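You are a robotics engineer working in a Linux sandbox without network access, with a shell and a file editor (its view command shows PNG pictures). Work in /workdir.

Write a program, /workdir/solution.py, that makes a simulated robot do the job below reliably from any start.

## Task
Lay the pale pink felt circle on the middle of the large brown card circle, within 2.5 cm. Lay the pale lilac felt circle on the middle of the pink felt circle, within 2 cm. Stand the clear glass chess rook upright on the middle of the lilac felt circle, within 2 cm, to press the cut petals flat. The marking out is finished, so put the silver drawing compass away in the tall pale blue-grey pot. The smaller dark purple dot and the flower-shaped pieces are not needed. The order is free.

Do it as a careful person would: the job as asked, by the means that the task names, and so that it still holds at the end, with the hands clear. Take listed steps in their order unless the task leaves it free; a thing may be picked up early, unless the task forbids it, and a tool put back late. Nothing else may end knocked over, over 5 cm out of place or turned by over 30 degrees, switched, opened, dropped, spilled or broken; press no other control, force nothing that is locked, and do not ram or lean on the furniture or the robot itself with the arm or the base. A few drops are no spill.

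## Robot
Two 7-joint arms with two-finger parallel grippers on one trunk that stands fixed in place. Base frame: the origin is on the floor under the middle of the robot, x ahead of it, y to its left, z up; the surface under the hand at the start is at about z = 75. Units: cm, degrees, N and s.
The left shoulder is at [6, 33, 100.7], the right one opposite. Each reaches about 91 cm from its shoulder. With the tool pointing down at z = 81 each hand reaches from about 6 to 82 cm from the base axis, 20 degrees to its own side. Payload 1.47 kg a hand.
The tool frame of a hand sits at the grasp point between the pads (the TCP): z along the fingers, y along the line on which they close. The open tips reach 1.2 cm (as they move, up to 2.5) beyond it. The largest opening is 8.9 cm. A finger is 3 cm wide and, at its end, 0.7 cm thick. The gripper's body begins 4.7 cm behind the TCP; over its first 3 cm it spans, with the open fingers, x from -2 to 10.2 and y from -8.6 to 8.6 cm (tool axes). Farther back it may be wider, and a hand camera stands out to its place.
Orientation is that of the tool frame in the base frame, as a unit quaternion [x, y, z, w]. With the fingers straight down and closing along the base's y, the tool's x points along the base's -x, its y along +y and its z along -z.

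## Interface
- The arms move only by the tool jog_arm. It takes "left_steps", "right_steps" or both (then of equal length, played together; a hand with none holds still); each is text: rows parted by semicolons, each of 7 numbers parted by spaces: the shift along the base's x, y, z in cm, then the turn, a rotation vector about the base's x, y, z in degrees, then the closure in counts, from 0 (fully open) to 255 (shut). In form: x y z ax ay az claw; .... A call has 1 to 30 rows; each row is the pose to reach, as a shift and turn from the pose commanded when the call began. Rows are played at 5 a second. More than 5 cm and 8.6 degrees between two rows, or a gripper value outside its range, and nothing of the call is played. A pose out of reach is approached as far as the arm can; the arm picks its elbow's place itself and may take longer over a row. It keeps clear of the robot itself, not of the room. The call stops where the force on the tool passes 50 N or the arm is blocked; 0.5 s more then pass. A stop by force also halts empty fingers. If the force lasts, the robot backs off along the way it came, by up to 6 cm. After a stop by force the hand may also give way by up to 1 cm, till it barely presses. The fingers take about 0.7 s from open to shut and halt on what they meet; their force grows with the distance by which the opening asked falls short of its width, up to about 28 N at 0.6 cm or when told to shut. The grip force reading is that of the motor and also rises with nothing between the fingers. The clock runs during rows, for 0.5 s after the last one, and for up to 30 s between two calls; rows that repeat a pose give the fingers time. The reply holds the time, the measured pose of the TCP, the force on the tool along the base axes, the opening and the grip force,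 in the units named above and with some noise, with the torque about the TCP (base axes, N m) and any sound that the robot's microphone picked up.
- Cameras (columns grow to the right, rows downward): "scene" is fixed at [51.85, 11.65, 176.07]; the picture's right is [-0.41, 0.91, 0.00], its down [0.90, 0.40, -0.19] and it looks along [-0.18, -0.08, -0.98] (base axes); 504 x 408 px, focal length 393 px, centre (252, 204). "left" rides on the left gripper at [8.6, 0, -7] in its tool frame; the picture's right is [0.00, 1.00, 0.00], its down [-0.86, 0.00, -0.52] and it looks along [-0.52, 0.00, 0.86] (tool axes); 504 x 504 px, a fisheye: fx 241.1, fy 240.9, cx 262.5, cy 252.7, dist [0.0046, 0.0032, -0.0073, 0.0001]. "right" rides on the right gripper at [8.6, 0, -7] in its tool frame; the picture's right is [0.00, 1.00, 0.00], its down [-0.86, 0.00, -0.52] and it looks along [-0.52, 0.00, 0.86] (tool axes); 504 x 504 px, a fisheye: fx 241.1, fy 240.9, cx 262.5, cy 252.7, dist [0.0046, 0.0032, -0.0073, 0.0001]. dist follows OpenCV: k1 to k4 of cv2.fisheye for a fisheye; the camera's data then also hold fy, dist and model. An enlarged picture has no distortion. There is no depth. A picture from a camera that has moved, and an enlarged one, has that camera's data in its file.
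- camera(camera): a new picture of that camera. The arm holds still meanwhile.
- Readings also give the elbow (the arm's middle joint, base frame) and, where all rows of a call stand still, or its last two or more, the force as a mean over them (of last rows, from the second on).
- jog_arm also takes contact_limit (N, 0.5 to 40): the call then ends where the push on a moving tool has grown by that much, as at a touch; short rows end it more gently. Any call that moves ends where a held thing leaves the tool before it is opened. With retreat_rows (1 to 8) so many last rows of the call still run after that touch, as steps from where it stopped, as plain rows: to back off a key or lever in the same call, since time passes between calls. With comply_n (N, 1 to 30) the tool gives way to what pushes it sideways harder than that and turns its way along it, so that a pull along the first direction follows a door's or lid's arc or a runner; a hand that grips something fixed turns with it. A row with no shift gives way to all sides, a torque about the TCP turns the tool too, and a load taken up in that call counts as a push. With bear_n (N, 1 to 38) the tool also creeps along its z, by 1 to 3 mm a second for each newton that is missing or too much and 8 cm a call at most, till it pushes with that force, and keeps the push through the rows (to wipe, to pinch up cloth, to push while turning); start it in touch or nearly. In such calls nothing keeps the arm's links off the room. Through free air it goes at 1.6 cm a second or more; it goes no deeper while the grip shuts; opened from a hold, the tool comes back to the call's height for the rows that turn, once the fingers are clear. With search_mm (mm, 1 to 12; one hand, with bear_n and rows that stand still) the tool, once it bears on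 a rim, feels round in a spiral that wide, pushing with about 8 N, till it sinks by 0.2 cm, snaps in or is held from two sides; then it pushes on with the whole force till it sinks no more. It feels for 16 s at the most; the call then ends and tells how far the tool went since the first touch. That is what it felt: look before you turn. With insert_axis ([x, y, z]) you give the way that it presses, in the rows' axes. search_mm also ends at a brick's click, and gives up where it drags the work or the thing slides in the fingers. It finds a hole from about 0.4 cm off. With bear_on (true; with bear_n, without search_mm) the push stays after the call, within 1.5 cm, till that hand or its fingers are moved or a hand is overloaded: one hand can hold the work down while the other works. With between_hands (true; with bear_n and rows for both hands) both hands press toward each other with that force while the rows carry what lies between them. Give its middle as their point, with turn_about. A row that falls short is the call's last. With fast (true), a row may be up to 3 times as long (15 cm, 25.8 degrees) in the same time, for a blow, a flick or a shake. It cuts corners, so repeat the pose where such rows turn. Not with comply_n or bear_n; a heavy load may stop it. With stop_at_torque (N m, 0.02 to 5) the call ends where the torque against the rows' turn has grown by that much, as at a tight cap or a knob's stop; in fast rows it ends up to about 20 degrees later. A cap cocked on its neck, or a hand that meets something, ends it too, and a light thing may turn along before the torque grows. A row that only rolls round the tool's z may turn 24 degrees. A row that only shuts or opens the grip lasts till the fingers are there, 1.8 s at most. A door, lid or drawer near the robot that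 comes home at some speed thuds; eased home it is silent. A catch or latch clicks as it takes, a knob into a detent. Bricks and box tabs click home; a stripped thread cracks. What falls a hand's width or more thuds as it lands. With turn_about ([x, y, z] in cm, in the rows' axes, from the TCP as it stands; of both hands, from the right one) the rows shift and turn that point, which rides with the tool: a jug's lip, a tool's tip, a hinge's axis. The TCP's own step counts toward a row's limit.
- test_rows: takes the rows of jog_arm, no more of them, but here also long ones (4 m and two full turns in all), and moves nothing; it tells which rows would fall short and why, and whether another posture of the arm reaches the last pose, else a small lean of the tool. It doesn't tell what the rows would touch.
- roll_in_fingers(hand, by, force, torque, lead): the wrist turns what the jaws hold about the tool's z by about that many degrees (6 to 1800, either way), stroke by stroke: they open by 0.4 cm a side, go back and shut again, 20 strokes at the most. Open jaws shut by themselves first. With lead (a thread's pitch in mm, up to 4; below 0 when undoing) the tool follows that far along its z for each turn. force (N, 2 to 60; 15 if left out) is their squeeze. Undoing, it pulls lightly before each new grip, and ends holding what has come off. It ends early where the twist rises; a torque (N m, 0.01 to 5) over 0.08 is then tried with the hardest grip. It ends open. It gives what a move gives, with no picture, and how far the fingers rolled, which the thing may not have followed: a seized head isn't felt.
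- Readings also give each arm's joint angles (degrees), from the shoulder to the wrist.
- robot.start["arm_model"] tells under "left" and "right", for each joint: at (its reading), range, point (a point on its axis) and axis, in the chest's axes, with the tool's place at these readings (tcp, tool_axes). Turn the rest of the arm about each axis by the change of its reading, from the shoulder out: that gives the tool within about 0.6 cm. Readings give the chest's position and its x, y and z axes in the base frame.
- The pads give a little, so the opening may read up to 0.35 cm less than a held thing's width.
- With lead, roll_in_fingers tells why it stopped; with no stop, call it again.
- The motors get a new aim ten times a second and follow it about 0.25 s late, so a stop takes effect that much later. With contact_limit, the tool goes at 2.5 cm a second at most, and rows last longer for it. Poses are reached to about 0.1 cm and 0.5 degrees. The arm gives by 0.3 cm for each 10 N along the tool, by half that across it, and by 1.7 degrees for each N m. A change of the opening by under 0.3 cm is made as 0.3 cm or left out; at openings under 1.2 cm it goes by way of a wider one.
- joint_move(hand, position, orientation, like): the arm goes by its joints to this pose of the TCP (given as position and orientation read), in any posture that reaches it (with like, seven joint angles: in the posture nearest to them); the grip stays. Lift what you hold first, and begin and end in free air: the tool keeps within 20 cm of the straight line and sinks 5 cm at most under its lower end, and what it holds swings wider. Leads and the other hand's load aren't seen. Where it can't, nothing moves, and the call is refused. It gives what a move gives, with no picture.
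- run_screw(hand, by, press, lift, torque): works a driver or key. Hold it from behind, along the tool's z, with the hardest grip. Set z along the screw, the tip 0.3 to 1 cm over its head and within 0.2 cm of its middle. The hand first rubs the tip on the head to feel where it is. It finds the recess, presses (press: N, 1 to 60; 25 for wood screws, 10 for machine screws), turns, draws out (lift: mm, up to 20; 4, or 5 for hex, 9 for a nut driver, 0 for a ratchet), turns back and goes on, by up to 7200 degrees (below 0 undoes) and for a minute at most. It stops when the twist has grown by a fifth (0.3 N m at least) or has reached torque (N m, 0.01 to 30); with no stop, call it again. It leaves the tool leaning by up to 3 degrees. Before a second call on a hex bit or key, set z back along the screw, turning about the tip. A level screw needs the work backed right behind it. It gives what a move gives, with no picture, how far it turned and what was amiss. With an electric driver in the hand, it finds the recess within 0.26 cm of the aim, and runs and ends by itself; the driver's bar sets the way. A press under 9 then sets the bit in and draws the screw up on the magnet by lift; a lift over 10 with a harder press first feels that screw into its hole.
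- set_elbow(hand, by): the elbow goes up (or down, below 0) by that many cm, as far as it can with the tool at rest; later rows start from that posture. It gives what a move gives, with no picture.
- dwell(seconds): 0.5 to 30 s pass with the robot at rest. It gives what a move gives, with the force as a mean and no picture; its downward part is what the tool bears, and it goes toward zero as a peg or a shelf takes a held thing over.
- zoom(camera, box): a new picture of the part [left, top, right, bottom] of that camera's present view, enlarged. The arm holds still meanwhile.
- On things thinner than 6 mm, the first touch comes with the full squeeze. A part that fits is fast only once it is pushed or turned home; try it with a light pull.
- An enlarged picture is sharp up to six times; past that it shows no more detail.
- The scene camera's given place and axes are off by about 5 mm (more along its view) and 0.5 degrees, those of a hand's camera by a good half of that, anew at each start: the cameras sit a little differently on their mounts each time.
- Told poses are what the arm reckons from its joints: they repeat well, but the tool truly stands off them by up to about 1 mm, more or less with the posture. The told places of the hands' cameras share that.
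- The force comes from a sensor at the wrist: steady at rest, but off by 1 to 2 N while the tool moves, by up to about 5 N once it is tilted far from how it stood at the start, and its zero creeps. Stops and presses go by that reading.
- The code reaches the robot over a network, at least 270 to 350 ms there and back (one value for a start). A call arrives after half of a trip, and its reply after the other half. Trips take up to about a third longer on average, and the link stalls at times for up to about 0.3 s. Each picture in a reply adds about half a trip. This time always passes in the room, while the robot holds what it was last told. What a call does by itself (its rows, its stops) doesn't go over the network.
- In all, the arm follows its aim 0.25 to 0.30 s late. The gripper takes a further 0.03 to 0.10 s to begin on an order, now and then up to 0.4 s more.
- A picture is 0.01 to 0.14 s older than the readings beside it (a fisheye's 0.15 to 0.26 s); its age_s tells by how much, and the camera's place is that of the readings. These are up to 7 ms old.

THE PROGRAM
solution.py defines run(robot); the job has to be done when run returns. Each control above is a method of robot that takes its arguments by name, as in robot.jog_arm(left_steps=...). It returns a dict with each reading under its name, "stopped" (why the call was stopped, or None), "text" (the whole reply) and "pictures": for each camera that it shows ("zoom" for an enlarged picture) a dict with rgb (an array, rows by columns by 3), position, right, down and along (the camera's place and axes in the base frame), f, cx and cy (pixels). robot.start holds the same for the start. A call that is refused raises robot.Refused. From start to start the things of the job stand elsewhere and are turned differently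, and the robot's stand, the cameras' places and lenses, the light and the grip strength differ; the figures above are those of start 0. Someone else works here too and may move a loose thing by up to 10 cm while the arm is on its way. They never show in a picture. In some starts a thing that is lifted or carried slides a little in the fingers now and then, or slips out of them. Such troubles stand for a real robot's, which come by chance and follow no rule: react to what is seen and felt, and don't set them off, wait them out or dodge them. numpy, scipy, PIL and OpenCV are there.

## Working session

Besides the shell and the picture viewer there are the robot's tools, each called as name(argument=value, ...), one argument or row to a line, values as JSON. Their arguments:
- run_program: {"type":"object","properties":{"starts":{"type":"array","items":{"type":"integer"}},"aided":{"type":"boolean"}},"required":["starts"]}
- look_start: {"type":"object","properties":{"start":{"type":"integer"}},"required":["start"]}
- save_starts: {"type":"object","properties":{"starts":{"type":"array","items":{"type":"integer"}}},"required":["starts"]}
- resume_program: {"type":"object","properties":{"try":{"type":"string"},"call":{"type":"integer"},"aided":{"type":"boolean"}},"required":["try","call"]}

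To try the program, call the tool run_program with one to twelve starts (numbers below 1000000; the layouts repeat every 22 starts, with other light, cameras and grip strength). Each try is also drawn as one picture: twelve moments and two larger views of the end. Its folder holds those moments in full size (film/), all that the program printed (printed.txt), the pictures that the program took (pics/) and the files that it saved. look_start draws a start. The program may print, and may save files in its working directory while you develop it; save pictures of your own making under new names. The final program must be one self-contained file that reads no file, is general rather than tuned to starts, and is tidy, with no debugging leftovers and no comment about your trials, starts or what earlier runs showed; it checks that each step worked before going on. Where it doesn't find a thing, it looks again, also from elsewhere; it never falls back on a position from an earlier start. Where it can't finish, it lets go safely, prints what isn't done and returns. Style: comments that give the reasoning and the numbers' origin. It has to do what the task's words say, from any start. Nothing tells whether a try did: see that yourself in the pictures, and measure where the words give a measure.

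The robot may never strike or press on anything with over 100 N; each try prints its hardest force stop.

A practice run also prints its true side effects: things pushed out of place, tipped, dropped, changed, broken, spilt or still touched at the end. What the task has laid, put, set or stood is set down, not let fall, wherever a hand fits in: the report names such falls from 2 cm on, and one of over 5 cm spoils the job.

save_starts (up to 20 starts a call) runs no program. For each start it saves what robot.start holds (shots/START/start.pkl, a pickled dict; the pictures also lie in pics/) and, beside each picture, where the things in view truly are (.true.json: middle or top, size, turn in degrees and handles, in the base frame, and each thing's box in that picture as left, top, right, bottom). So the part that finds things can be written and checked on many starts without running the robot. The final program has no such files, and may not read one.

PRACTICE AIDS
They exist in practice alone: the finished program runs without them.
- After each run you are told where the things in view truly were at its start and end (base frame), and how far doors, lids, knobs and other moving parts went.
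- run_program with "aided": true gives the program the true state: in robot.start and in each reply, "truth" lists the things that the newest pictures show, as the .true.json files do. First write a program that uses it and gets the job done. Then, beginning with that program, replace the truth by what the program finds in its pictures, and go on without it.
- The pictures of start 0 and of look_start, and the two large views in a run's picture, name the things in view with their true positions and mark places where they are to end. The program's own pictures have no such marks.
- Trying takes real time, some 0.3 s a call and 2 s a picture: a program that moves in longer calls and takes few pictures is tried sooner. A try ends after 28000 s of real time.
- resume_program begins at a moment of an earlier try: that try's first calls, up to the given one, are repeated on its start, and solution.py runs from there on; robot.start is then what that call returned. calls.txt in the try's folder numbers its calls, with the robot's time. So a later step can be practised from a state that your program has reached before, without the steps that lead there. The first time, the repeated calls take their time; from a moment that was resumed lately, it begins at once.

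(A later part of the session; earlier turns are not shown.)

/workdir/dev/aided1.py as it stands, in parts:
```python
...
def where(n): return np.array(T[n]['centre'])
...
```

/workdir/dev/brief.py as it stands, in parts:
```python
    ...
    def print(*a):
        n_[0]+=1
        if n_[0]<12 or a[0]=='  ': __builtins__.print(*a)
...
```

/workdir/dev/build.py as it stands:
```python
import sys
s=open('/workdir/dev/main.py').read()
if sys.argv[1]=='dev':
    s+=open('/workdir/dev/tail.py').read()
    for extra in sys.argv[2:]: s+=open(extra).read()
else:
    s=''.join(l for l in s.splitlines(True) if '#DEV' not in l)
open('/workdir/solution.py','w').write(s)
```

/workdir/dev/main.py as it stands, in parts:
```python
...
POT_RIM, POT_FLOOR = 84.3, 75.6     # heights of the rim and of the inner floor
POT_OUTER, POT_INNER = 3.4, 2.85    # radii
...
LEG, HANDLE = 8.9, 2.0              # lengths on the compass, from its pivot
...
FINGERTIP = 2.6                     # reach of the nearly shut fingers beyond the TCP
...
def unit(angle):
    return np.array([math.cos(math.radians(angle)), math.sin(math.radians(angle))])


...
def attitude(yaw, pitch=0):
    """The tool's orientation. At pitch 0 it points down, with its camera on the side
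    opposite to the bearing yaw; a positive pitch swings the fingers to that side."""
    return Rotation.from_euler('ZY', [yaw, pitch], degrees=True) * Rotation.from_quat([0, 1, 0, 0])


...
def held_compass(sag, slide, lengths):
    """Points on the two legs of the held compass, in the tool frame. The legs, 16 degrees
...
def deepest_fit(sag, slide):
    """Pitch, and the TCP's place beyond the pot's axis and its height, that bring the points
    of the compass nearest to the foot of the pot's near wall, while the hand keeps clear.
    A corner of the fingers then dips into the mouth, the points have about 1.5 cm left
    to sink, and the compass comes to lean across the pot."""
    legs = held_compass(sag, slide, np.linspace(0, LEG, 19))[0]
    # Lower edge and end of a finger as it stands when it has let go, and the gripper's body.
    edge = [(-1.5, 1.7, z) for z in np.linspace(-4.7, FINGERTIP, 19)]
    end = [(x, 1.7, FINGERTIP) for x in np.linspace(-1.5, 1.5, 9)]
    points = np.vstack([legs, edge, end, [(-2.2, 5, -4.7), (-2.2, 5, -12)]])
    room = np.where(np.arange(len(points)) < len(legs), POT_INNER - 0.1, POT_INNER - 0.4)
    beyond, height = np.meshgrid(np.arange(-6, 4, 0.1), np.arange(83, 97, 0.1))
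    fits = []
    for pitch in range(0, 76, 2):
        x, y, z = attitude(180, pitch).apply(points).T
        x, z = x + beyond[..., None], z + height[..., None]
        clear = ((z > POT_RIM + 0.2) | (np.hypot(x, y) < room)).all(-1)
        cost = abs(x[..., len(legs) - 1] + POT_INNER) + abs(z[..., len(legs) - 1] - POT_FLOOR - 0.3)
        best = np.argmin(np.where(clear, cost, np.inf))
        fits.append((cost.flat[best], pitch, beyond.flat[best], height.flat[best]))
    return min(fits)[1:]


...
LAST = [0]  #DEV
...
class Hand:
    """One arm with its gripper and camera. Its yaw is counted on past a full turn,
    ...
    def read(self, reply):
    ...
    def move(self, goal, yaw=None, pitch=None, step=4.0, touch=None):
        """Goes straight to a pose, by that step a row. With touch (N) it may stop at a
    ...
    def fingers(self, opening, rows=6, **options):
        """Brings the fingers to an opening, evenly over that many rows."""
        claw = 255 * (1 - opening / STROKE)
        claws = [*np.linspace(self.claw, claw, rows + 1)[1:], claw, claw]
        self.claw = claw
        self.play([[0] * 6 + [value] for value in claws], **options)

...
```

resume_program(
  try="029_start4013",
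  call=59,
  aided=true,
)

```text
start 4013: the program ran to its end; ended at 144 s after 5 calls; force stops 0; side effects: none; picture: runs/030_start4013/film.png
truly, at the start (base frame, cm): pink felt circle middle [39.9, -7.7, 75.1], its own corners [[37.8, -5.5, 75.1], [37.8, -9.7, 75.1], [42.0, -9.8, 75.1], [42.1, -5.6, 75.1]], 100% lying open; large card circle middle [59.0, -6.0, 75.0], its own corners [[53.3, -0.3, 75.0], [53.3, -11.7, 75.0], [64.7, -11.7, 75.0], [64.7, -0.3, 75.0]], 100% lying open; lilac felt circle middle [40.0, -14.5, 75.1], its own corners [[37.9, -12.4, 75.1], [37.9, -16.6, 75.1], [42.1, -16.6, 75.1], [42.1, -12.4, 75.1]], 100% lying open; glass chess rook middle [48.2, 21.4, 77.8], turned -171.0 degrees; drawing compass middle [42.0, 2.8, 75.4], turned 8.0 degrees; pencil pot middle [69.3, 31.0, 79.7], turned -175.0 degrees; glue gun switch middle [40.0, -38.0, 87.6], slid to 0.0 (shut 0.0, open 1.2); small white felt dot middle [46.5, -8.5, 75.1], its own corners [[45.1, -7.1, 75.1], [45.1, -9.9, 75.1], [47.9, -9.9, 75.1], [47.9, -7.1, 75.1]], 100% lying open; compass leg middle [43.6, -0.5, 75.3], turned to 48.1 degrees (shut 8.0, open 90.0); light felt leaf middle [46.5, -17.1, 75.1], its own corners [[45.2, -14.6, 75.1], [45.8, -18.4, 75.1], [47.8, -19.5, 75.1], [47.2, -15.6, 75.1]], 100% lying open; coral felt flower middle [38.8, -21.8, 75.1], its own corners [[37.1, -19.5, 75.1], [36.0, -22.7, 75.1], [41.6, -22.7, 75.1], [40.5, -19.5, 75.1]], 100% lying open; small purple felt dot middle [32.0, -21.0, 75.1], its own corners [[30.6, -19.6, 75.1], [30.6, -22.4, 75.1], [33.4, -22.4, 75.1], [33.4, -19.6, 75.1]], 100% lying open; glue gun trigger middle [40.0, -36.2, 82.1], slid to -0.0 (shut 0.0, open 1.2); lilac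 felt sheet middle [41.4, 36.4, 75.4], its own corners [[31.8, 47.4, 75.3], [29.7, 25.8, 75.1], [50.6, 23.3, 75.4], [49.8, 49.8, 75.4]], 100% lying open; dark felt leaf middle [51.2, -21.6, 75.1], its own corners [[48.5, -20.2, 75.1], [49.6, -22.3, 75.1], [53.5, -22.8, 75.1], [52.4, -20.7, 75.1]], 100% lying open; pink felt flower middle [33.0, -27.0, 75.1], its own corners [[31.3, -24.7, 75.1], [30.2, -27.9, 75.1], [35.8, -27.9, 75.1], [34.7, -24.7, 75.1]], 100% lying open
truly, at the end (base frame, cm): pink felt circle middle [39.9, -7.7, 75.1], its own corners [[37.8, -5.5, 75.1], [37.8, -9.7, 75.1], [42.0, -9.8, 75.1], [42.1, -5.6, 75.1]], 100% lying open; large card circle middle [59.0, -6.0, 75.0], its own corners [[53.3, -0.3, 75.0], [53.3, -11.7, 75.0], [64.7, -11.7, 75.0], [64.7, -0.3, 75.0]], 100% lying open; lilac felt circle middle [40.0, -14.5, 75.1], its own corners [[37.9, -12.4, 75.1], [37.9, -16.6, 75.1], [42.1, -16.6, 75.1], [42.1, -12.4, 75.1]], 100% lying open; glass chess rook middle [48.2, 21.4, 77.8], turned -171.0 degrees; drawing compass middle [71.9, 31.9, 80.7], turned -82.0 degrees; pencil pot middle [69.3, 31.0, 79.7], turned -175.0 degrees; compass leg middle [70.8, 30.7, 80.2], turned to 16.7 degrees (shut 8.0, open 90.0); short pencil middle [54.5, 34.5, 75.7], turned -78.0 degrees; medium card circle middle [55.5, 24.3, 75.3], its own corners [[53.3, 26.5, 75.3], [53.3, 22.2, 75.3], [57.7, 22.2, 75.3], [57.7, 26.5, 75.3]], 100% lying open; purple felt offcut middle [60.7, 42.1, 75.4], its own corners [[57.3, 52.7, 75.4], [55.5, 32.0, 75.4], [67.4, 28.7, 75.7], [60.2, 55.2, 75.3]], 100% lying open; small card circle middle [59.6, 18.9, 75.3], its own corners [[58.2, 20.3, 75.3], [58.2, 17.5, 75.3], [60.9, 17.5, 75.3], [61.0, 20.3, 75.3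]], 100% lying open; brass pattern weight middle [76.0, 31.9, 75.4], turned -76.0 degrees; cutting mat middle [49.6, 30.6, 75.1], turned -90.0 degrees; framed magnet board middle [80.5, 37.9, 81.4], turned -90.0 degrees; wooden stuffing stick middle [63.5, 15.2, 75.9], turned -108.0 degrees; crystal magnet middle [78.8, 43.8, 77.8], turned -90.0 degrees
truly, parts that move: glue gun switch slides from 0 (shut) to 12 (open) mm: 0 at the start, 0 to 0 on the way, 0 at the end; compass leg turns from 8 (shut) to 90 (open) degrees: 48.1 at the start, 16.7 to 48.1 on the way, 16.7 at the end; glue gun trigger slides from 0 (shut) to 12 (open) mm: -0 at the start, -0 to -0 on the way, -0 at the end; glue stick slides from 0 (shut) to 68 (open) mm: 0 at the start, 0 to 0 on the way, 0 at the end; work light switch turns from -14 (shut) to 14 (open) degrees: 14 at the start, 14 to 14 on the way, 14 at the end
held 1.27 [([69.8, 31.8, 82.3], 69, -40.0, [77.1, 87.5])]
open 1.96 [([71.9, 31.9, 80.7], 81, -82.0, [75.4, 86.1])]
away 1.96 [([71.9, 31.9, 80.7], 81, -82.0, [75.4, 86.1])]
```

```bash
cd /workdir && cat > dev/x6.py <<'E'

def run(robot):
    h = Hand(robot, 'left'); h.claw = 255
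    def show(tag):
        r = robot.camera(camera='right')
        _b.print(tag, h.opening, h.position, [(x['centre'], x.get('tilt'), x.get('foot_top_z')) for x in r['truth'] if 'compass' in x['name']])
    pot = np.array([69.7, 30.78]); ahead = -unit(h.yaw)
    show('held')
    for o in (0.9, 1.2, 1.5, 2.0):
        h.fingers(o, 3); show('open %.1f' % o)
    h.move(h.position + [0, 0, 3] - h.turn.apply([0, 0, 6]), step=1); show('away')
E
python3 dev/build.py dev /workdir/dev/x6.py
```

```text
(no output)
```

resume_program(
  try="029_start4013",
  call=59,
  aided=true,
)

```text
start 4013: the program ran to its end; ended at 152 s after 11 calls; force stops 0; side effects: none; picture: runs/031_start4013/film.png
truly, at the start (base frame, cm): pink felt circle middle [39.9, -7.7, 75.1], its own corners [[37.8, -5.5, 75.1], [37.8, -9.7, 75.1], [42.0, -9.8, 75.1], [42.1, -5.6, 75.1]], 100% lying open; large card circle middle [59.0, -6.0, 75.0], its own corners [[53.3, -0.3, 75.0], [53.3, -11.7, 75.0], [64.7, -11.7, 75.0], [64.7, -0.3, 75.0]], 100% lying open; lilac felt circle middle [40.0, -14.5, 75.1], its own corners [[37.9, -12.4, 75.1], [37.9, -16.6, 75.1], [42.1, -16.6, 75.1], [42.1, -12.4, 75.1]], 100% lying open; glass chess rook middle [48.2, 21.4, 77.8], turned -171.0 degrees; drawing compass middle [42.0, 2.8, 75.4], turned 8.0 degrees; pencil pot middle [69.3, 31.0, 79.7], turned -175.0 degrees; glue gun switch middle [40.0, -38.0, 87.6], slid to 0.0 (shut 0.0, open 1.2); small white felt dot middle [46.5, -8.5, 75.1], its own corners [[45.1, -7.1, 75.1], [45.1, -9.9, 75.1], [47.9, -9.9, 75.1], [47.9, -7.1, 75.1]], 100% lying open; compass leg middle [43.6, -0.5, 75.3], turned to 48.1 degrees (shut 8.0, open 90.0); light felt leaf middle [46.5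, -17.1, 75.1], its own corners [[45.2, -14.6, 75.1], [45.8, -18.4, 75.1], [47.8, -19.5, 75.1], [47.2, -15.6, 75.1]], 100% lying open; coral felt flower middle [38.8, -21.8, 75.1], its own corners [[37.1, -19.5, 75.1], [36.0, -22.7, 75.1], [41.6, -22.7, 75.1], [40.5, -19.5, 75.1]], 100% lying open; small purple felt dot middle [32.0, -21.0, 75.1], its own corners [[30.6, -19.6, 75.1], [30.6, -22.4, 75.1], [33.4, -22.4, 75.1], [33.4, -19.6, 75.1]], 100% lying open; glue gun trigger middle [40.0, -36.2, 82.1], slid to -0.0 (shut 0.0, open 1.2); lilac felt sheet middle [41.4, 36.4, 75.4], its own corners [[31.8, 47.4, 75.3], [29.7, 25.8, 75.1], [50.6, 23.3, 75.4], [49.8, 49.8, 75.4]], 100% lying open; dark felt leaf middle [51.2, -21.6, 75.1], its own corners [[48.5, -20.2, 75.1], [49.6, -22.3, 75.1], [53.5, -22.8, 75.1], [52.4, -20.7, 75.1]], 100% lying open; pink felt flower middle [33.0, -27.0, 75.1], its own corners [[31.3, -24.7, 75.1], [30.2, -27.9, 75.1], [35.8, -27.9, 75.1], [34.7, -24.7, 75.1]], 100% lying open
truly, at the end (base frame, cm): large card circle middle [59.0, -6.0, 75.0], its own corners [[53.3, -0.3, 75.0], [53.3, -11.7, 75.0], [64.7, -11.7, 75.0], [64.7, -0.3, 75.0]], 100% lying open; glass chess rook middle [48.2, 21.4, 77.8], turned -171.0 degrees; drawing compass middle [71.6, 32.0, 80.7], turned -63.0 degrees; pencil pot middle [69.3, 31.0, 79.7], turned -175.0 degrees; compass leg middle [70.6, 30.6, 80.2], turned to 16.6 degrees (shut 8.0, open 90.0); short pencil middle [54.5, 34.5, 75.7], turned -78.0 degrees; medium card circle middle [55.5, 24.3, 75.3], its own corners [[53.3, 26.5, 75.3], [53.3, 22.2, 75.3], [57.7, 22.2, 75.3], [57.7, 26.5, 75.3]], 100% lying open; purple felt offcut middle [60.7, 42.1, 75.4], its own corners [[57.3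, 52.7, 75.4], [55.5, 32.0, 75.4], [67.4, 28.7, 75.7], [60.2, 55.2, 75.3]], 100% lying open; brass pattern weight middle [76.0, 31.9, 75.4], turned -76.0 degrees; small card circle middle [59.6, 18.9, 75.3], its own corners [[58.2, 20.3, 75.3], [58.2, 17.5, 75.3], [60.9, 17.5, 75.3], [61.0, 20.3, 75.3]], 100% lying open; bead-head pin middle [73.5, 46.6, 79.9], turned -90.0 degrees; cutting mat middle [49.6, 30.6, 75.1], turned -90.0 degrees; bead-head pin middle [74.4, 46.6, 80.2], turned -90.0 degrees; bead-head pin middle [74.9, 46.8, 80.8], turned -90.0 degrees; framed magnet board middle [80.5, 37.9, 81.4], turned -90.0 degrees; bead-head pin middle [72.3, 48.3, 80.2], turned -90.0 degrees
truly, parts that move: glue gun switch slides from 0 (shut) to 12 (open) mm: 0 at the start, 0 to 0 on the way, 0 at the end; compass leg turns from 8 (shut) to 90 (open) degrees: 48.1 at the start, 16.6 to 48.1 on the way, 16.6 at the end; glue gun trigger slides from 0 (shut) to 12 (open) mm: -0 at the start, -0 to -0 on the way, -0 at the end
held 1.27 [68.76 30.78 85.77] [([69.8, 31.8, 82.3], 69, [77.1, 87.5]), ([69.6, 30.2, 81.6], None, None)]
open 0.9 1.27 [68.76 30.79 85.78] [([69.8, 31.8, 82.3], 69, [77.1, 87.5]), ([69.6, 30.2, 81.6], None, None)]
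open 1.2 1.2 [68.76 30.79 85.78] [([71.6, 32.0, 80.7], 77, [75.4, 86.0]), ([70.6, 30.6, 80.2], None, None)]
open 1.5 1.52 [68.76 30.79 85.78] [([71.6, 32.0, 80.7], 77, [75.4, 86.0]), ([70.6, 30.6, 80.2], None, None)]
open 2.0 1.99 [68.76 30.79 85.78] [([71.6, 32.0, 80.7], 77, [75.4, 86.0]), ([70.6, 30.6, 80.2], None, None)]
away 1.99 [63.19 31.07 90.94] [([71.6, 32.0, 80.7], 77, [75.4, 86.0]), ([70.6, 30.6, 80.2], None, None)]
```

```bash
cd /workdir && cat > dev/x6.py <<'E'

def deepest_fit(sag, slide):
    legs = held_compass(sag, slide, np.linspace(0, LEG, 19))[0]
    edge = [(-1.5, 1.7, z) for z in np.linspace(-4.7, FINGERTIP, 19)]
    end = [(x, 1.7, FINGERTIP) for x in np.linspace(-1.5, 1.5, 9)]
    points = np.vstack([legs, edge, end, [(-2.2, 5, -4.7), (-2.2, 5, -12)]])
    room = np.where(np.arange(len(points)) < len(legs), POT_INNER - 0.1, POT_INNER - 0.4)
    beyond, height = np.meshgrid(np.arange(-6, 4, 0.1), np.arange(83, 97, 0.1))
    fits = []
    for pitch in range(0, 76, 2):
        x, y, z = attitude(180, pitch).apply(points).T
        x, z = x + beyond[..., None], z + height[..., None]
        clear = ((z > POT_RIM + 0.2) | (np.hypot(x, y) < room)).all(-1)
        cost = 0.5 * abs(x[..., 0] - PIV) + abs(z[..., len(legs) - 1] - POT_FLOOR - 0.3)
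        best = np.argmin(np.where(clear, cost, np.inf))
        fits.append((cost.flat[best], pitch, beyond.flat[best], height.flat[best]))
    return min(fits)[1:]
PIV = 0
E
cd dev && python3 - <<'E'
from main import *
exec(open('x6.py').read())
for PIV in (0,.5,1):
  for sag,slide in ((0,0),(0,.75),(14,0)):
    p,b,h=deepest_fit(sag,slide)
    L=attitude(180,p).apply(held_compass(sag,slide,[0,LEG])[0])+[b,0,h]
    print(PIV,sag,slide,'pitch',p,round(b,1),round(h,1),'pivot',L[0].round(1),'tip',L[1].round(1))
E
```

```text
0 0 0 pitch 74 -2.2 86.1 pivot [ 0. -0. 86.] tip [-2.4  1.2 77.4]
0 0 0.75 pitch 74 -1.9 86.0 pivot [ 0.1 -0.  85.2] tip [-2.4  1.2 76.6]
0 14 0 pitch 56 -0.7 85.4 pivot [ 1.4 -0.  84.6] tip [-1.7  1.2 76.2]
0.5 0 0 pitch 74 -1.7 86.0 pivot [ 0.5 -0.  85.9] tip [-1.9  1.2 77.3]
0.5 0 0.75 pitch 74 -1.5 85.9 pivot [ 0.5 -0.  85.1] tip [-2.   1.2 76.5]
0.5 14 0 pitch 56 -0.7 85.4 pivot [ 1.4 -0.  84.6] tip [-1.7  1.2 76.2]
1 0 0 pitch 70 -1.0 85.7 pivot [ 1.2 -0.  85.4] tip [-1.9  1.2 77.1]
1 0 0.75 pitch 68 -0.6 85.5 pivot [ 1.3 -0.  84.5] tip [-2.   1.2 76.2]
1 14 0 pitch 56 -0.7 85.4 pivot [ 1.4 -0.  84.6] tip [-1.7  1.2 76.2]
```

```bash
cd /workdir && cat >> dev/x6.py <<'E'
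def run(robot):
    h = Hand(robot, 'left'); h.claw = 255
    def show(tag):
        r = robot.camera(camera='right')
        _b.print(tag, h.opening, h.position, r['left_joint angles'], r['left_elbow'], [(x['centre'], x.get('tilt'), x.get('foot_top_z')) for x in r['truth'] if 'compass' in x['name']])
    pot = np.array([69.7, 30.78]); yaw = h.yaw; ahead = -unit(yaw); hang = 0, 0.25
    pitch, beyond, height = deepest_fit(*hang)
    points = attitude(yaw, pitch).apply(held_compass(*hang, [LEG]).mean((0, 1)))
    h.move([*pot, POT_RIM + 1.5] - points, yaw, pitch, step=1)
    _b.print(h.move(np.array([*(pot + beyond * ahead), height]), step=0.4, touch=2), height)
    show('held')
    h.fingers(2.0, 3); show('open')
    h.move(h.position + [0, 0, 3] - h.turn.apply([0, 0, 6]), step=1); show('away')
E
python3 dev/build.py dev /workdir/dev/x6.py
```

```text
(no output)
```

resume_program(
  try="029_start4013",
  call=57,
  aided=true,
)

```text
start 4013: the program crashed; ended at 140 s after 4 calls; force stops 0; side effects: compass is still touched; picture: runs/032_start4013/film.png
truly, at the start (base frame, cm): pink felt circle middle [39.9, -7.7, 75.1], its own corners [[37.8, -5.5, 75.1], [37.8, -9.7, 75.1], [42.0, -9.8, 75.1], [42.1, -5.6, 75.1]], 100% lying open; large card circle middle [59.0, -6.0, 75.0], its own corners [[53.3, -0.3, 75.0], [53.3, -11.7, 75.0], [64.7, -11.7, 75.0], [64.7, -0.3, 75.0]], 100% lying open; lilac felt circle middle [40.0, -14.5, 75.1], its own corners [[37.9, -12.4, 75.1], [37.9, -16.6, 75.1], [42.1, -16.6, 75.1], [42.1, -12.4, 75.1]], 100% lying open; glass chess rook middle [48.2, 21.4, 77.8], turned -171.0 degrees; drawing compass middle [42.0, 2.8, 75.4], turned 8.0 degrees; pencil pot middle [69.3, 31.0, 79.7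], turned -175.0 degrees; glue gun switch middle [40.0, -38.0, 87.6], slid to 0.0 (shut 0.0, open 1.2); small white felt dot middle [46.5, -8.5, 75.1], its own corners [[45.1, -7.1, 75.1], [45.1, -9.9, 75.1], [47.9, -9.9, 75.1], [47.9, -7.1, 75.1]], 100% lying open; compass leg middle [43.6, -0.5, 75.3], turned to 48.1 degrees (shut 8.0, open 90.0); light felt leaf middle [46.5, -17.1, 75.1], its own corners [[45.2, -14.6, 75.1], [45.8, -18.4, 75.1], [47.8, -19.5, 75.1], [47.2, -15.6, 75.1]], 100% lying open; coral felt flower middle [38.8, -21.8, 75.1], its own corners [[37.1, -19.5, 75.1], [36.0, -22.7, 75.1], [41.6, -22.7, 75.1], [40.5, -19.5, 75.1]], 100% lying open; small purple felt dot middle [32.0, -21.0, 75.1], its own corners [[30.6, -19.6, 75.1], [30.6, -22.4, 75.1], [33.4, -22.4, 75.1], [33.4, -19.6, 75.1]], 100% lying open; glue gun trigger middle [40.0, -36.2, 82.1], slid to -0.0 (shut 0.0, open 1.2); lilac felt sheet middle [41.4, 36.4, 75.4], its own corners [[31.8, 47.4, 75.3], [29.7, 25.8, 75.1], [50.6, 23.3, 75.4], [49.8, 49.8, 75.4]], 100% lying open; dark felt leaf middle [51.2, -21.6, 75.1], its own corners [[48.5, -20.2, 75.1], [49.6, -22.3, 75.1], [53.5, -22.8, 75.1], [52.4, -20.7, 75.1]], 100% lying open; pink felt flower middle [33.0, -27.0, 75.1], its own corners [[31.3, -24.7, 75.1], [30.2, -27.9, 75.1], [35.8, -27.9, 75.1], [34.7, -24.7, 75.1]], 100% lying open
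truly, at the end (base frame, cm): pink felt circle middle [39.9, -7.7, 75.1], its own corners [[37.8, -5.5, 75.1], [37.8, -9.7, 75.1], [42.0, -9.8, 75.1], [42.1, -5.6, 75.1]], 100% lying open; large card circle middle [59.0, -6.0, 75.0], its own corners [[53.3, -0.3, 75.0], [53.3, -11.7, 75.0], [64.7, -11.7, 75.0], [64.7, -0.3, 75.0]], 100% lying open; lilac felt circle middle [40.0, -14.5, 75.1], its own corners [[37.9, -12.4, 75.1], [37.9, -16.6, 75.1], [42.1, -16.6, 75.1], [42.1, -12.4, 75.1]], 100% lying open; glass chess rook middle [48.2, 21.4, 77.8], turned -171.0 degrees; drawing compass middle [69.0, 31.9, 82.8], turned -49.0 degrees; pencil pot middle [69.3, 31.0, 79.7], turned -175.0 degrees; compass leg middle [68.8, 30.3, 82.0], turned to 16.9 degrees (shut 8.0, open 90.0); brass pattern weight middle [76.0, 31.9, 75.4], turned -76.0 degrees; framed magnet board middle [80.5, 37.9, 81.4], turned -90.0 degrees; purple felt offcut middle [60.7, 42.1, 75.4], its own corners [[57.3, 52.7, 75.4], [55.5, 32.0, 75.4], [67.4, 28.7, 75.7], [60.2, 55.2, 75.3]], 100% lying open; short pencil middle [54.5, 34.5, 75.7], turned -78.0 degrees; medium card circle middle [55.5, 24.3, 75.3], its own corners [[53.3, 26.5, 75.3], [53.3, 22.2, 75.3], [57.7, 22.2, 75.3], [57.7, 26.5, 75.3]], 100% lying open; small card circle middle [59.6, 18.9, 75.3], its own corners [[58.2, 20.3, 75.3], [58.2, 17.5, 75.3], [60.9, 17.5, 75.3], [61.0, 20.3, 75.3]], 100% lying open; wooden stuffing stick middle [63.5, 15.2, 75.9], turned -108.0 degrees; crystal magnet middle [78.8, 43.8, 77.8], turned -90.0 degrees; cutting mat middle [49.6, 30.6, 75.1], turned -90.0 degrees
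truly, parts that move: glue gun switch slides from 0 (shut) to 12 (open) mm: 0 at the start, 0 to 0 on the way, 0 at the end; compass leg turns from 8 (shut) to 90 (open) degrees: 48.1 at the start, 16.9 to 48.1 on the way, 16.9 at the end; glue gun trigger slides from 0 (shut) to 12 (open) mm: -0 at the start, -0 to -0 on the way, -0 at the end; glue stick slides from 0 (shut) to 68 (open) mm: 0 at the start, 0 to 0 on the way, 0 at the end; work light switch turns from -14 (shut) to 14 (open) degrees: 14 at the start, 14 to 14 on the way, 14 at the end
False 86.09999999999982
Traceback (most recent call last):
  File "solution.py", line 988, in run
    show('held')
    ~~~~^^^^^^^^
  File "solution.py", line 982, in show
    _b.print(tag, h.opening, h.position, r['left_joint angles'], r['left_elbow'], [(x['centre'], x.get('tilt'), x.get('foot_top_z')) for x in r['truth'] if 'compass' in x['name']])
                                         ~^^^^^^^^^^^^^^^^^^^^^
KeyError: 'left_joint angles'
```

```bash
cd /workdir && sed -i "s/r\['left_joint angles'\], r\['left_elbow'\], //" dev/x6.py && python3 dev/build.py dev /workdir/dev/x6.py
```

```text
(no output)
```

resume_program(
  try="029_start4013",
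  call=57,
  aided=true,
)

```text
start 4013: the program ran to its end; ended at 146 s after 8 calls; force stops 0; side effects: none; picture: runs/033_start4013/film.png
truly, at the start (base frame, cm): pink felt circle middle [39.9, -7.7, 75.1], its own corners [[37.8, -5.5, 75.1], [37.8, -9.7, 75.1], [42.0, -9.8, 75.1], [42.1, -5.6, 75.1]], 100% lying open; large card circle middle [59.0, -6.0, 75.0], its own corners [[53.3, -0.3, 75.0], [53.3, -11.7, 75.0], [64.7, -11.7, 75.0], [64.7, -0.3, 75.0]], 100% lying open; lilac felt circle middle [40.0, -14.5, 75.1], its own corners [[37.9, -12.4, 75.1], [37.9, -16.6, 75.1], [42.1, -16.6, 75.1], [42.1, -12.4, 75.1]], 100% lying open; glass chess rook middle [48.2, 21.4, 77.8], turned -171.0 degrees; drawing compass middle [42.0, 2.8, 75.4], turned 8.0 degrees; pencil pot middle [69.3, 31.0, 79.7], turned -175.0 degrees; glue gun switch middle [40.0, -38.0, 87.6], slid to 0.0 (shut 0.0, open 1.2); small white felt dot middle [46.5, -8.5, 75.1], its own corners [[45.1, -7.1, 75.1], [45.1, -9.9, 75.1], [47.9, -9.9, 75.1], [47.9, -7.1, 75.1]], 100% lying open; compass leg middle [43.6, -0.5, 75.3], turned to 48.1 degrees (shut 8.0, open 90.0); light felt leaf middle [46.5, -17.1, 75.1], its own corners [[45.2, -14.6, 75.1], [45.8, -18.4, 75.1], [47.8, -19.5, 75.1], [47.2, -15.6, 75.1]], 100% lying open; coral felt flower middle [38.8, -21.8, 75.1], its own corners [[37.1, -19.5, 75.1], [36.0, -22.7, 75.1], [41.6, -22.7, 75.1], [40.5, -19.5, 75.1]], 100% lying open; small purple felt dot middle [32.0, -21.0, 75.1], its own corners [[30.6, -19.6, 75.1], [30.6, -22.4, 75.1], [33.4, -22.4, 75.1], [33.4, -19.6, 75.1]], 100% lying open; glue gun trigger middle [40.0, -36.2, 82.1], slid to -0.0 (shut 0.0, open 1.2); lilac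 felt sheet middle [41.4, 36.4, 75.4], its own corners [[31.8, 47.4, 75.3], [29.7, 25.8, 75.1], [50.6, 23.3, 75.4], [49.8, 49.8, 75.4]], 100% lying open; dark felt leaf middle [51.2, -21.6, 75.1], its own corners [[48.5, -20.2, 75.1], [49.6, -22.3, 75.1], [53.5, -22.8, 75.1], [52.4, -20.7, 75.1]], 100% lying open; pink felt flower middle [33.0, -27.0, 75.1], its own corners [[31.3, -24.7, 75.1], [30.2, -27.9, 75.1], [35.8, -27.9, 75.1], [34.7, -24.7, 75.1]], 100% lying open
truly, at the end (base frame, cm): large card circle middle [59.0, -6.0, 75.0], its own corners [[53.3, -0.3, 75.0], [53.3, -11.7, 75.0], [64.7, -11.7, 75.0], [64.7, -0.3, 75.0]], 100% lying open; glass chess rook middle [48.2, 21.4, 77.8], turned -171.0 degrees; drawing compass middle [71.0, 32.1, 80.7], turned -42.0 degrees; pencil pot middle [69.3, 31.0, 79.7], turned -175.0 degrees; compass leg middle [70.5, 30.5, 80.1], turned to 16.5 degrees (shut 8.0, open 90.0); short pencil middle [54.5, 34.5, 75.7], turned -78.0 degrees; medium card circle middle [55.5, 24.3, 75.3], its own corners [[53.3, 26.5, 75.3], [53.3, 22.2, 75.3], [57.7, 22.2, 75.3], [57.7, 26.5, 75.3]], 100% lying open; purple felt offcut middle [60.7, 42.1, 75.4], its own corners [[57.3, 52.7, 75.4], [55.5, 32.0, 75.4], [67.4, 28.7, 75.7], [60.2, 55.2, 75.3]], 100% lying open; small card circle middle [59.6, 18.9, 75.3], its own corners [[58.2, 20.3, 75.3], [58.2, 17.5, 75.3], [60.9, 17.5, 75.3], [61.0, 20.3, 75.3]], 100% lying open; cutting mat middle [49.6, 30.6, 75.1], turned -90.0 degrees; brass pattern weight middle [76.0, 31.9, 75.4], turned -76.0 degrees; wooden stuffing stick middle [63.5, 15.2, 75.9], turned -108.0 degrees; bead-head pin middle [74.4, 46.6, 80.2], turned -90.0 degrees; bead-head pin middle [74.9, 46.8, 80.8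], turned -90.0 degrees; bead-head pin middle [72.3, 48.3, 80.2], turned -90.0 degrees; bead-head pin middle [73.7, 48.0, 80.9], turned -90.0 degrees
truly, parts that move: glue gun switch slides from 0 (shut) to 12 (open) mm: 0 at the start, 0 to 0 on the way, 0 at the end; compass leg turns from 8 (shut) to 90 (open) degrees: 48.1 at the start, 16.5 to 48.1 on the way, 16.5 at the end; glue gun trigger slides from 0 (shut) to 12 (open) mm: -0 at the start, -0 to -0 on the way, -0 at the end
False 86.09999999999982
held 1.27 [67.58 30.9  86.16] [([69.0, 31.9, 82.8], 75, [77.4, 88.1]), ([68.8, 30.3, 82.0], None, None)]
open 2.17 [67.58 30.89 86.15] [([71.0, 32.1, 80.7], 71, [75.4, 85.9]), ([70.5, 30.5, 80.1], None, None)]
away 2.17 [61.8  31.06 90.79] [([71.0, 32.1, 80.7], 71, [75.4, 85.9]), ([70.5, 30.5, 80.1], None, None)]
```

```bash
cd /workdir/dev && python3 - <<'E'
s=open('main.py').read()
a=s.index('    """Pitch, and the TCP\'s place beyond'); b=s.index("    legs = held_compass(sag, slide, np.linspace(0, LEG, 19))[0]")
s=s[:a]+'''    """Pitch, and the TCP's place beyond the pot's axis and its height, that bring the points
    of the compass nearest to the floor and its pivot nearest to the axis, while the hand keeps
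    clear. The fingers then stand just over the rim, and the points have 2 cm or less to sink."""
'''+s[b:]
old="        cost = abs(x[..., len(legs) - 1] + POT_INNER) + abs(z[..., len(legs) - 1] - POT_FLOOR - 0.3)\n"
assert old in s
s=s.replace(old,"        cost = abs(z[..., len(legs) - 1] - POT_FLOOR - 0.3) + 0.5 * abs(x[..., 0])\n")
open('main.py','w').write(s)
E
python3 - <<'E'
from main import *
for sag,slide in ((0,0),(0,.25),(0,.75),(0,-.75),(4,0),(7,0),(14,0),(30,0),(60,0),(88,0),(-10,0),(0,2.5),(0,-2.5)):
    p,b,h=deepest_fit(sag,slide)
    L=attitude(180,p).apply(held_compass(sag,slide,[0,LEG])[0])+[b,0,h]
    print(sag,slide,'pitch',p,round(b,1),round(h,1),'pivot',L[0].round(1),'tip',L[1].round(1))
E
cd .. && python3 dev/build.py final && grep -c "DEV\|LAST" solution.py; python3 -m pyflakes solution.py 2>&1 | head -3; awk 'length>110' solution.py | wc -l
```

```text
0 0 pitch 74 -2.2 86.1 pivot [ 0. -0. 86.] tip [-2.4  1.2 77.4]
0 0.25 pitch 74 -2.1 86.1 pivot [ 0.  -0.  85.7] tip [-2.4  1.2 77.2]
0 0.75 pitch 74 -1.9 86.0 pivot [ 0.1 -0.  85.2] tip [-2.4  1.2 76.6]
0 -0.75 pitch 74 -2.2 86.1 pivot [ 0.2 -0.  86.7] tip [-2.2  1.2 78.2]
4 0 pitch 74 -2.2 86.1 pivot [ 0. -0. 86.] tip [-1.8  1.2 77.3]
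7 0 pitch 74 -2.2 86.1 pivot [ 0. -0. 86.] tip [-1.4  1.2 77.2]
14 0 pitch 56 -0.7 85.4 pivot [ 1.4 -0.  84.6] tip [-1.7  1.2 76.2]
30 0 pitch 46 -1.1 85.7 pivot [ 0.8 -0.  84.6] tip [-1.4  1.2 75.9]
60 0 pitch 26 -1.2 86.5 pivot [ 0.2 -0.  84.8] tip [-0.4  1.2 75.9]
88 0 pitch 4 -0.4 86.9 pivot [ 0.2 -0.  84.8] tip [ 0.6  1.2 75.9]
-10 0 pitch 74 -0.7 85.7 pivot [ 1.5 -0.  85.6] tip [-2.4  1.2 77.6]
0 2.5 pitch 74 -1.5 87.0 pivot [ 0.  -0.  84.5] tip [-2.4  1.2 75.9]
0 -2.5 pitch 74 -2.8 86.4 pivot [ 0.1 -0.  88.7] tip [-2.4  1.2 80.1]
0
python3.13: No module named pyflakes
0
```

```bash
cd /workdir && sed -i 's/and the points have 2 cm or less to sink\./and the points have about 2 cm to sink./' dev/main.py && python3 dev/build.py final && cp solution.py dev/final_v4.py
```

```text
(no output)
```

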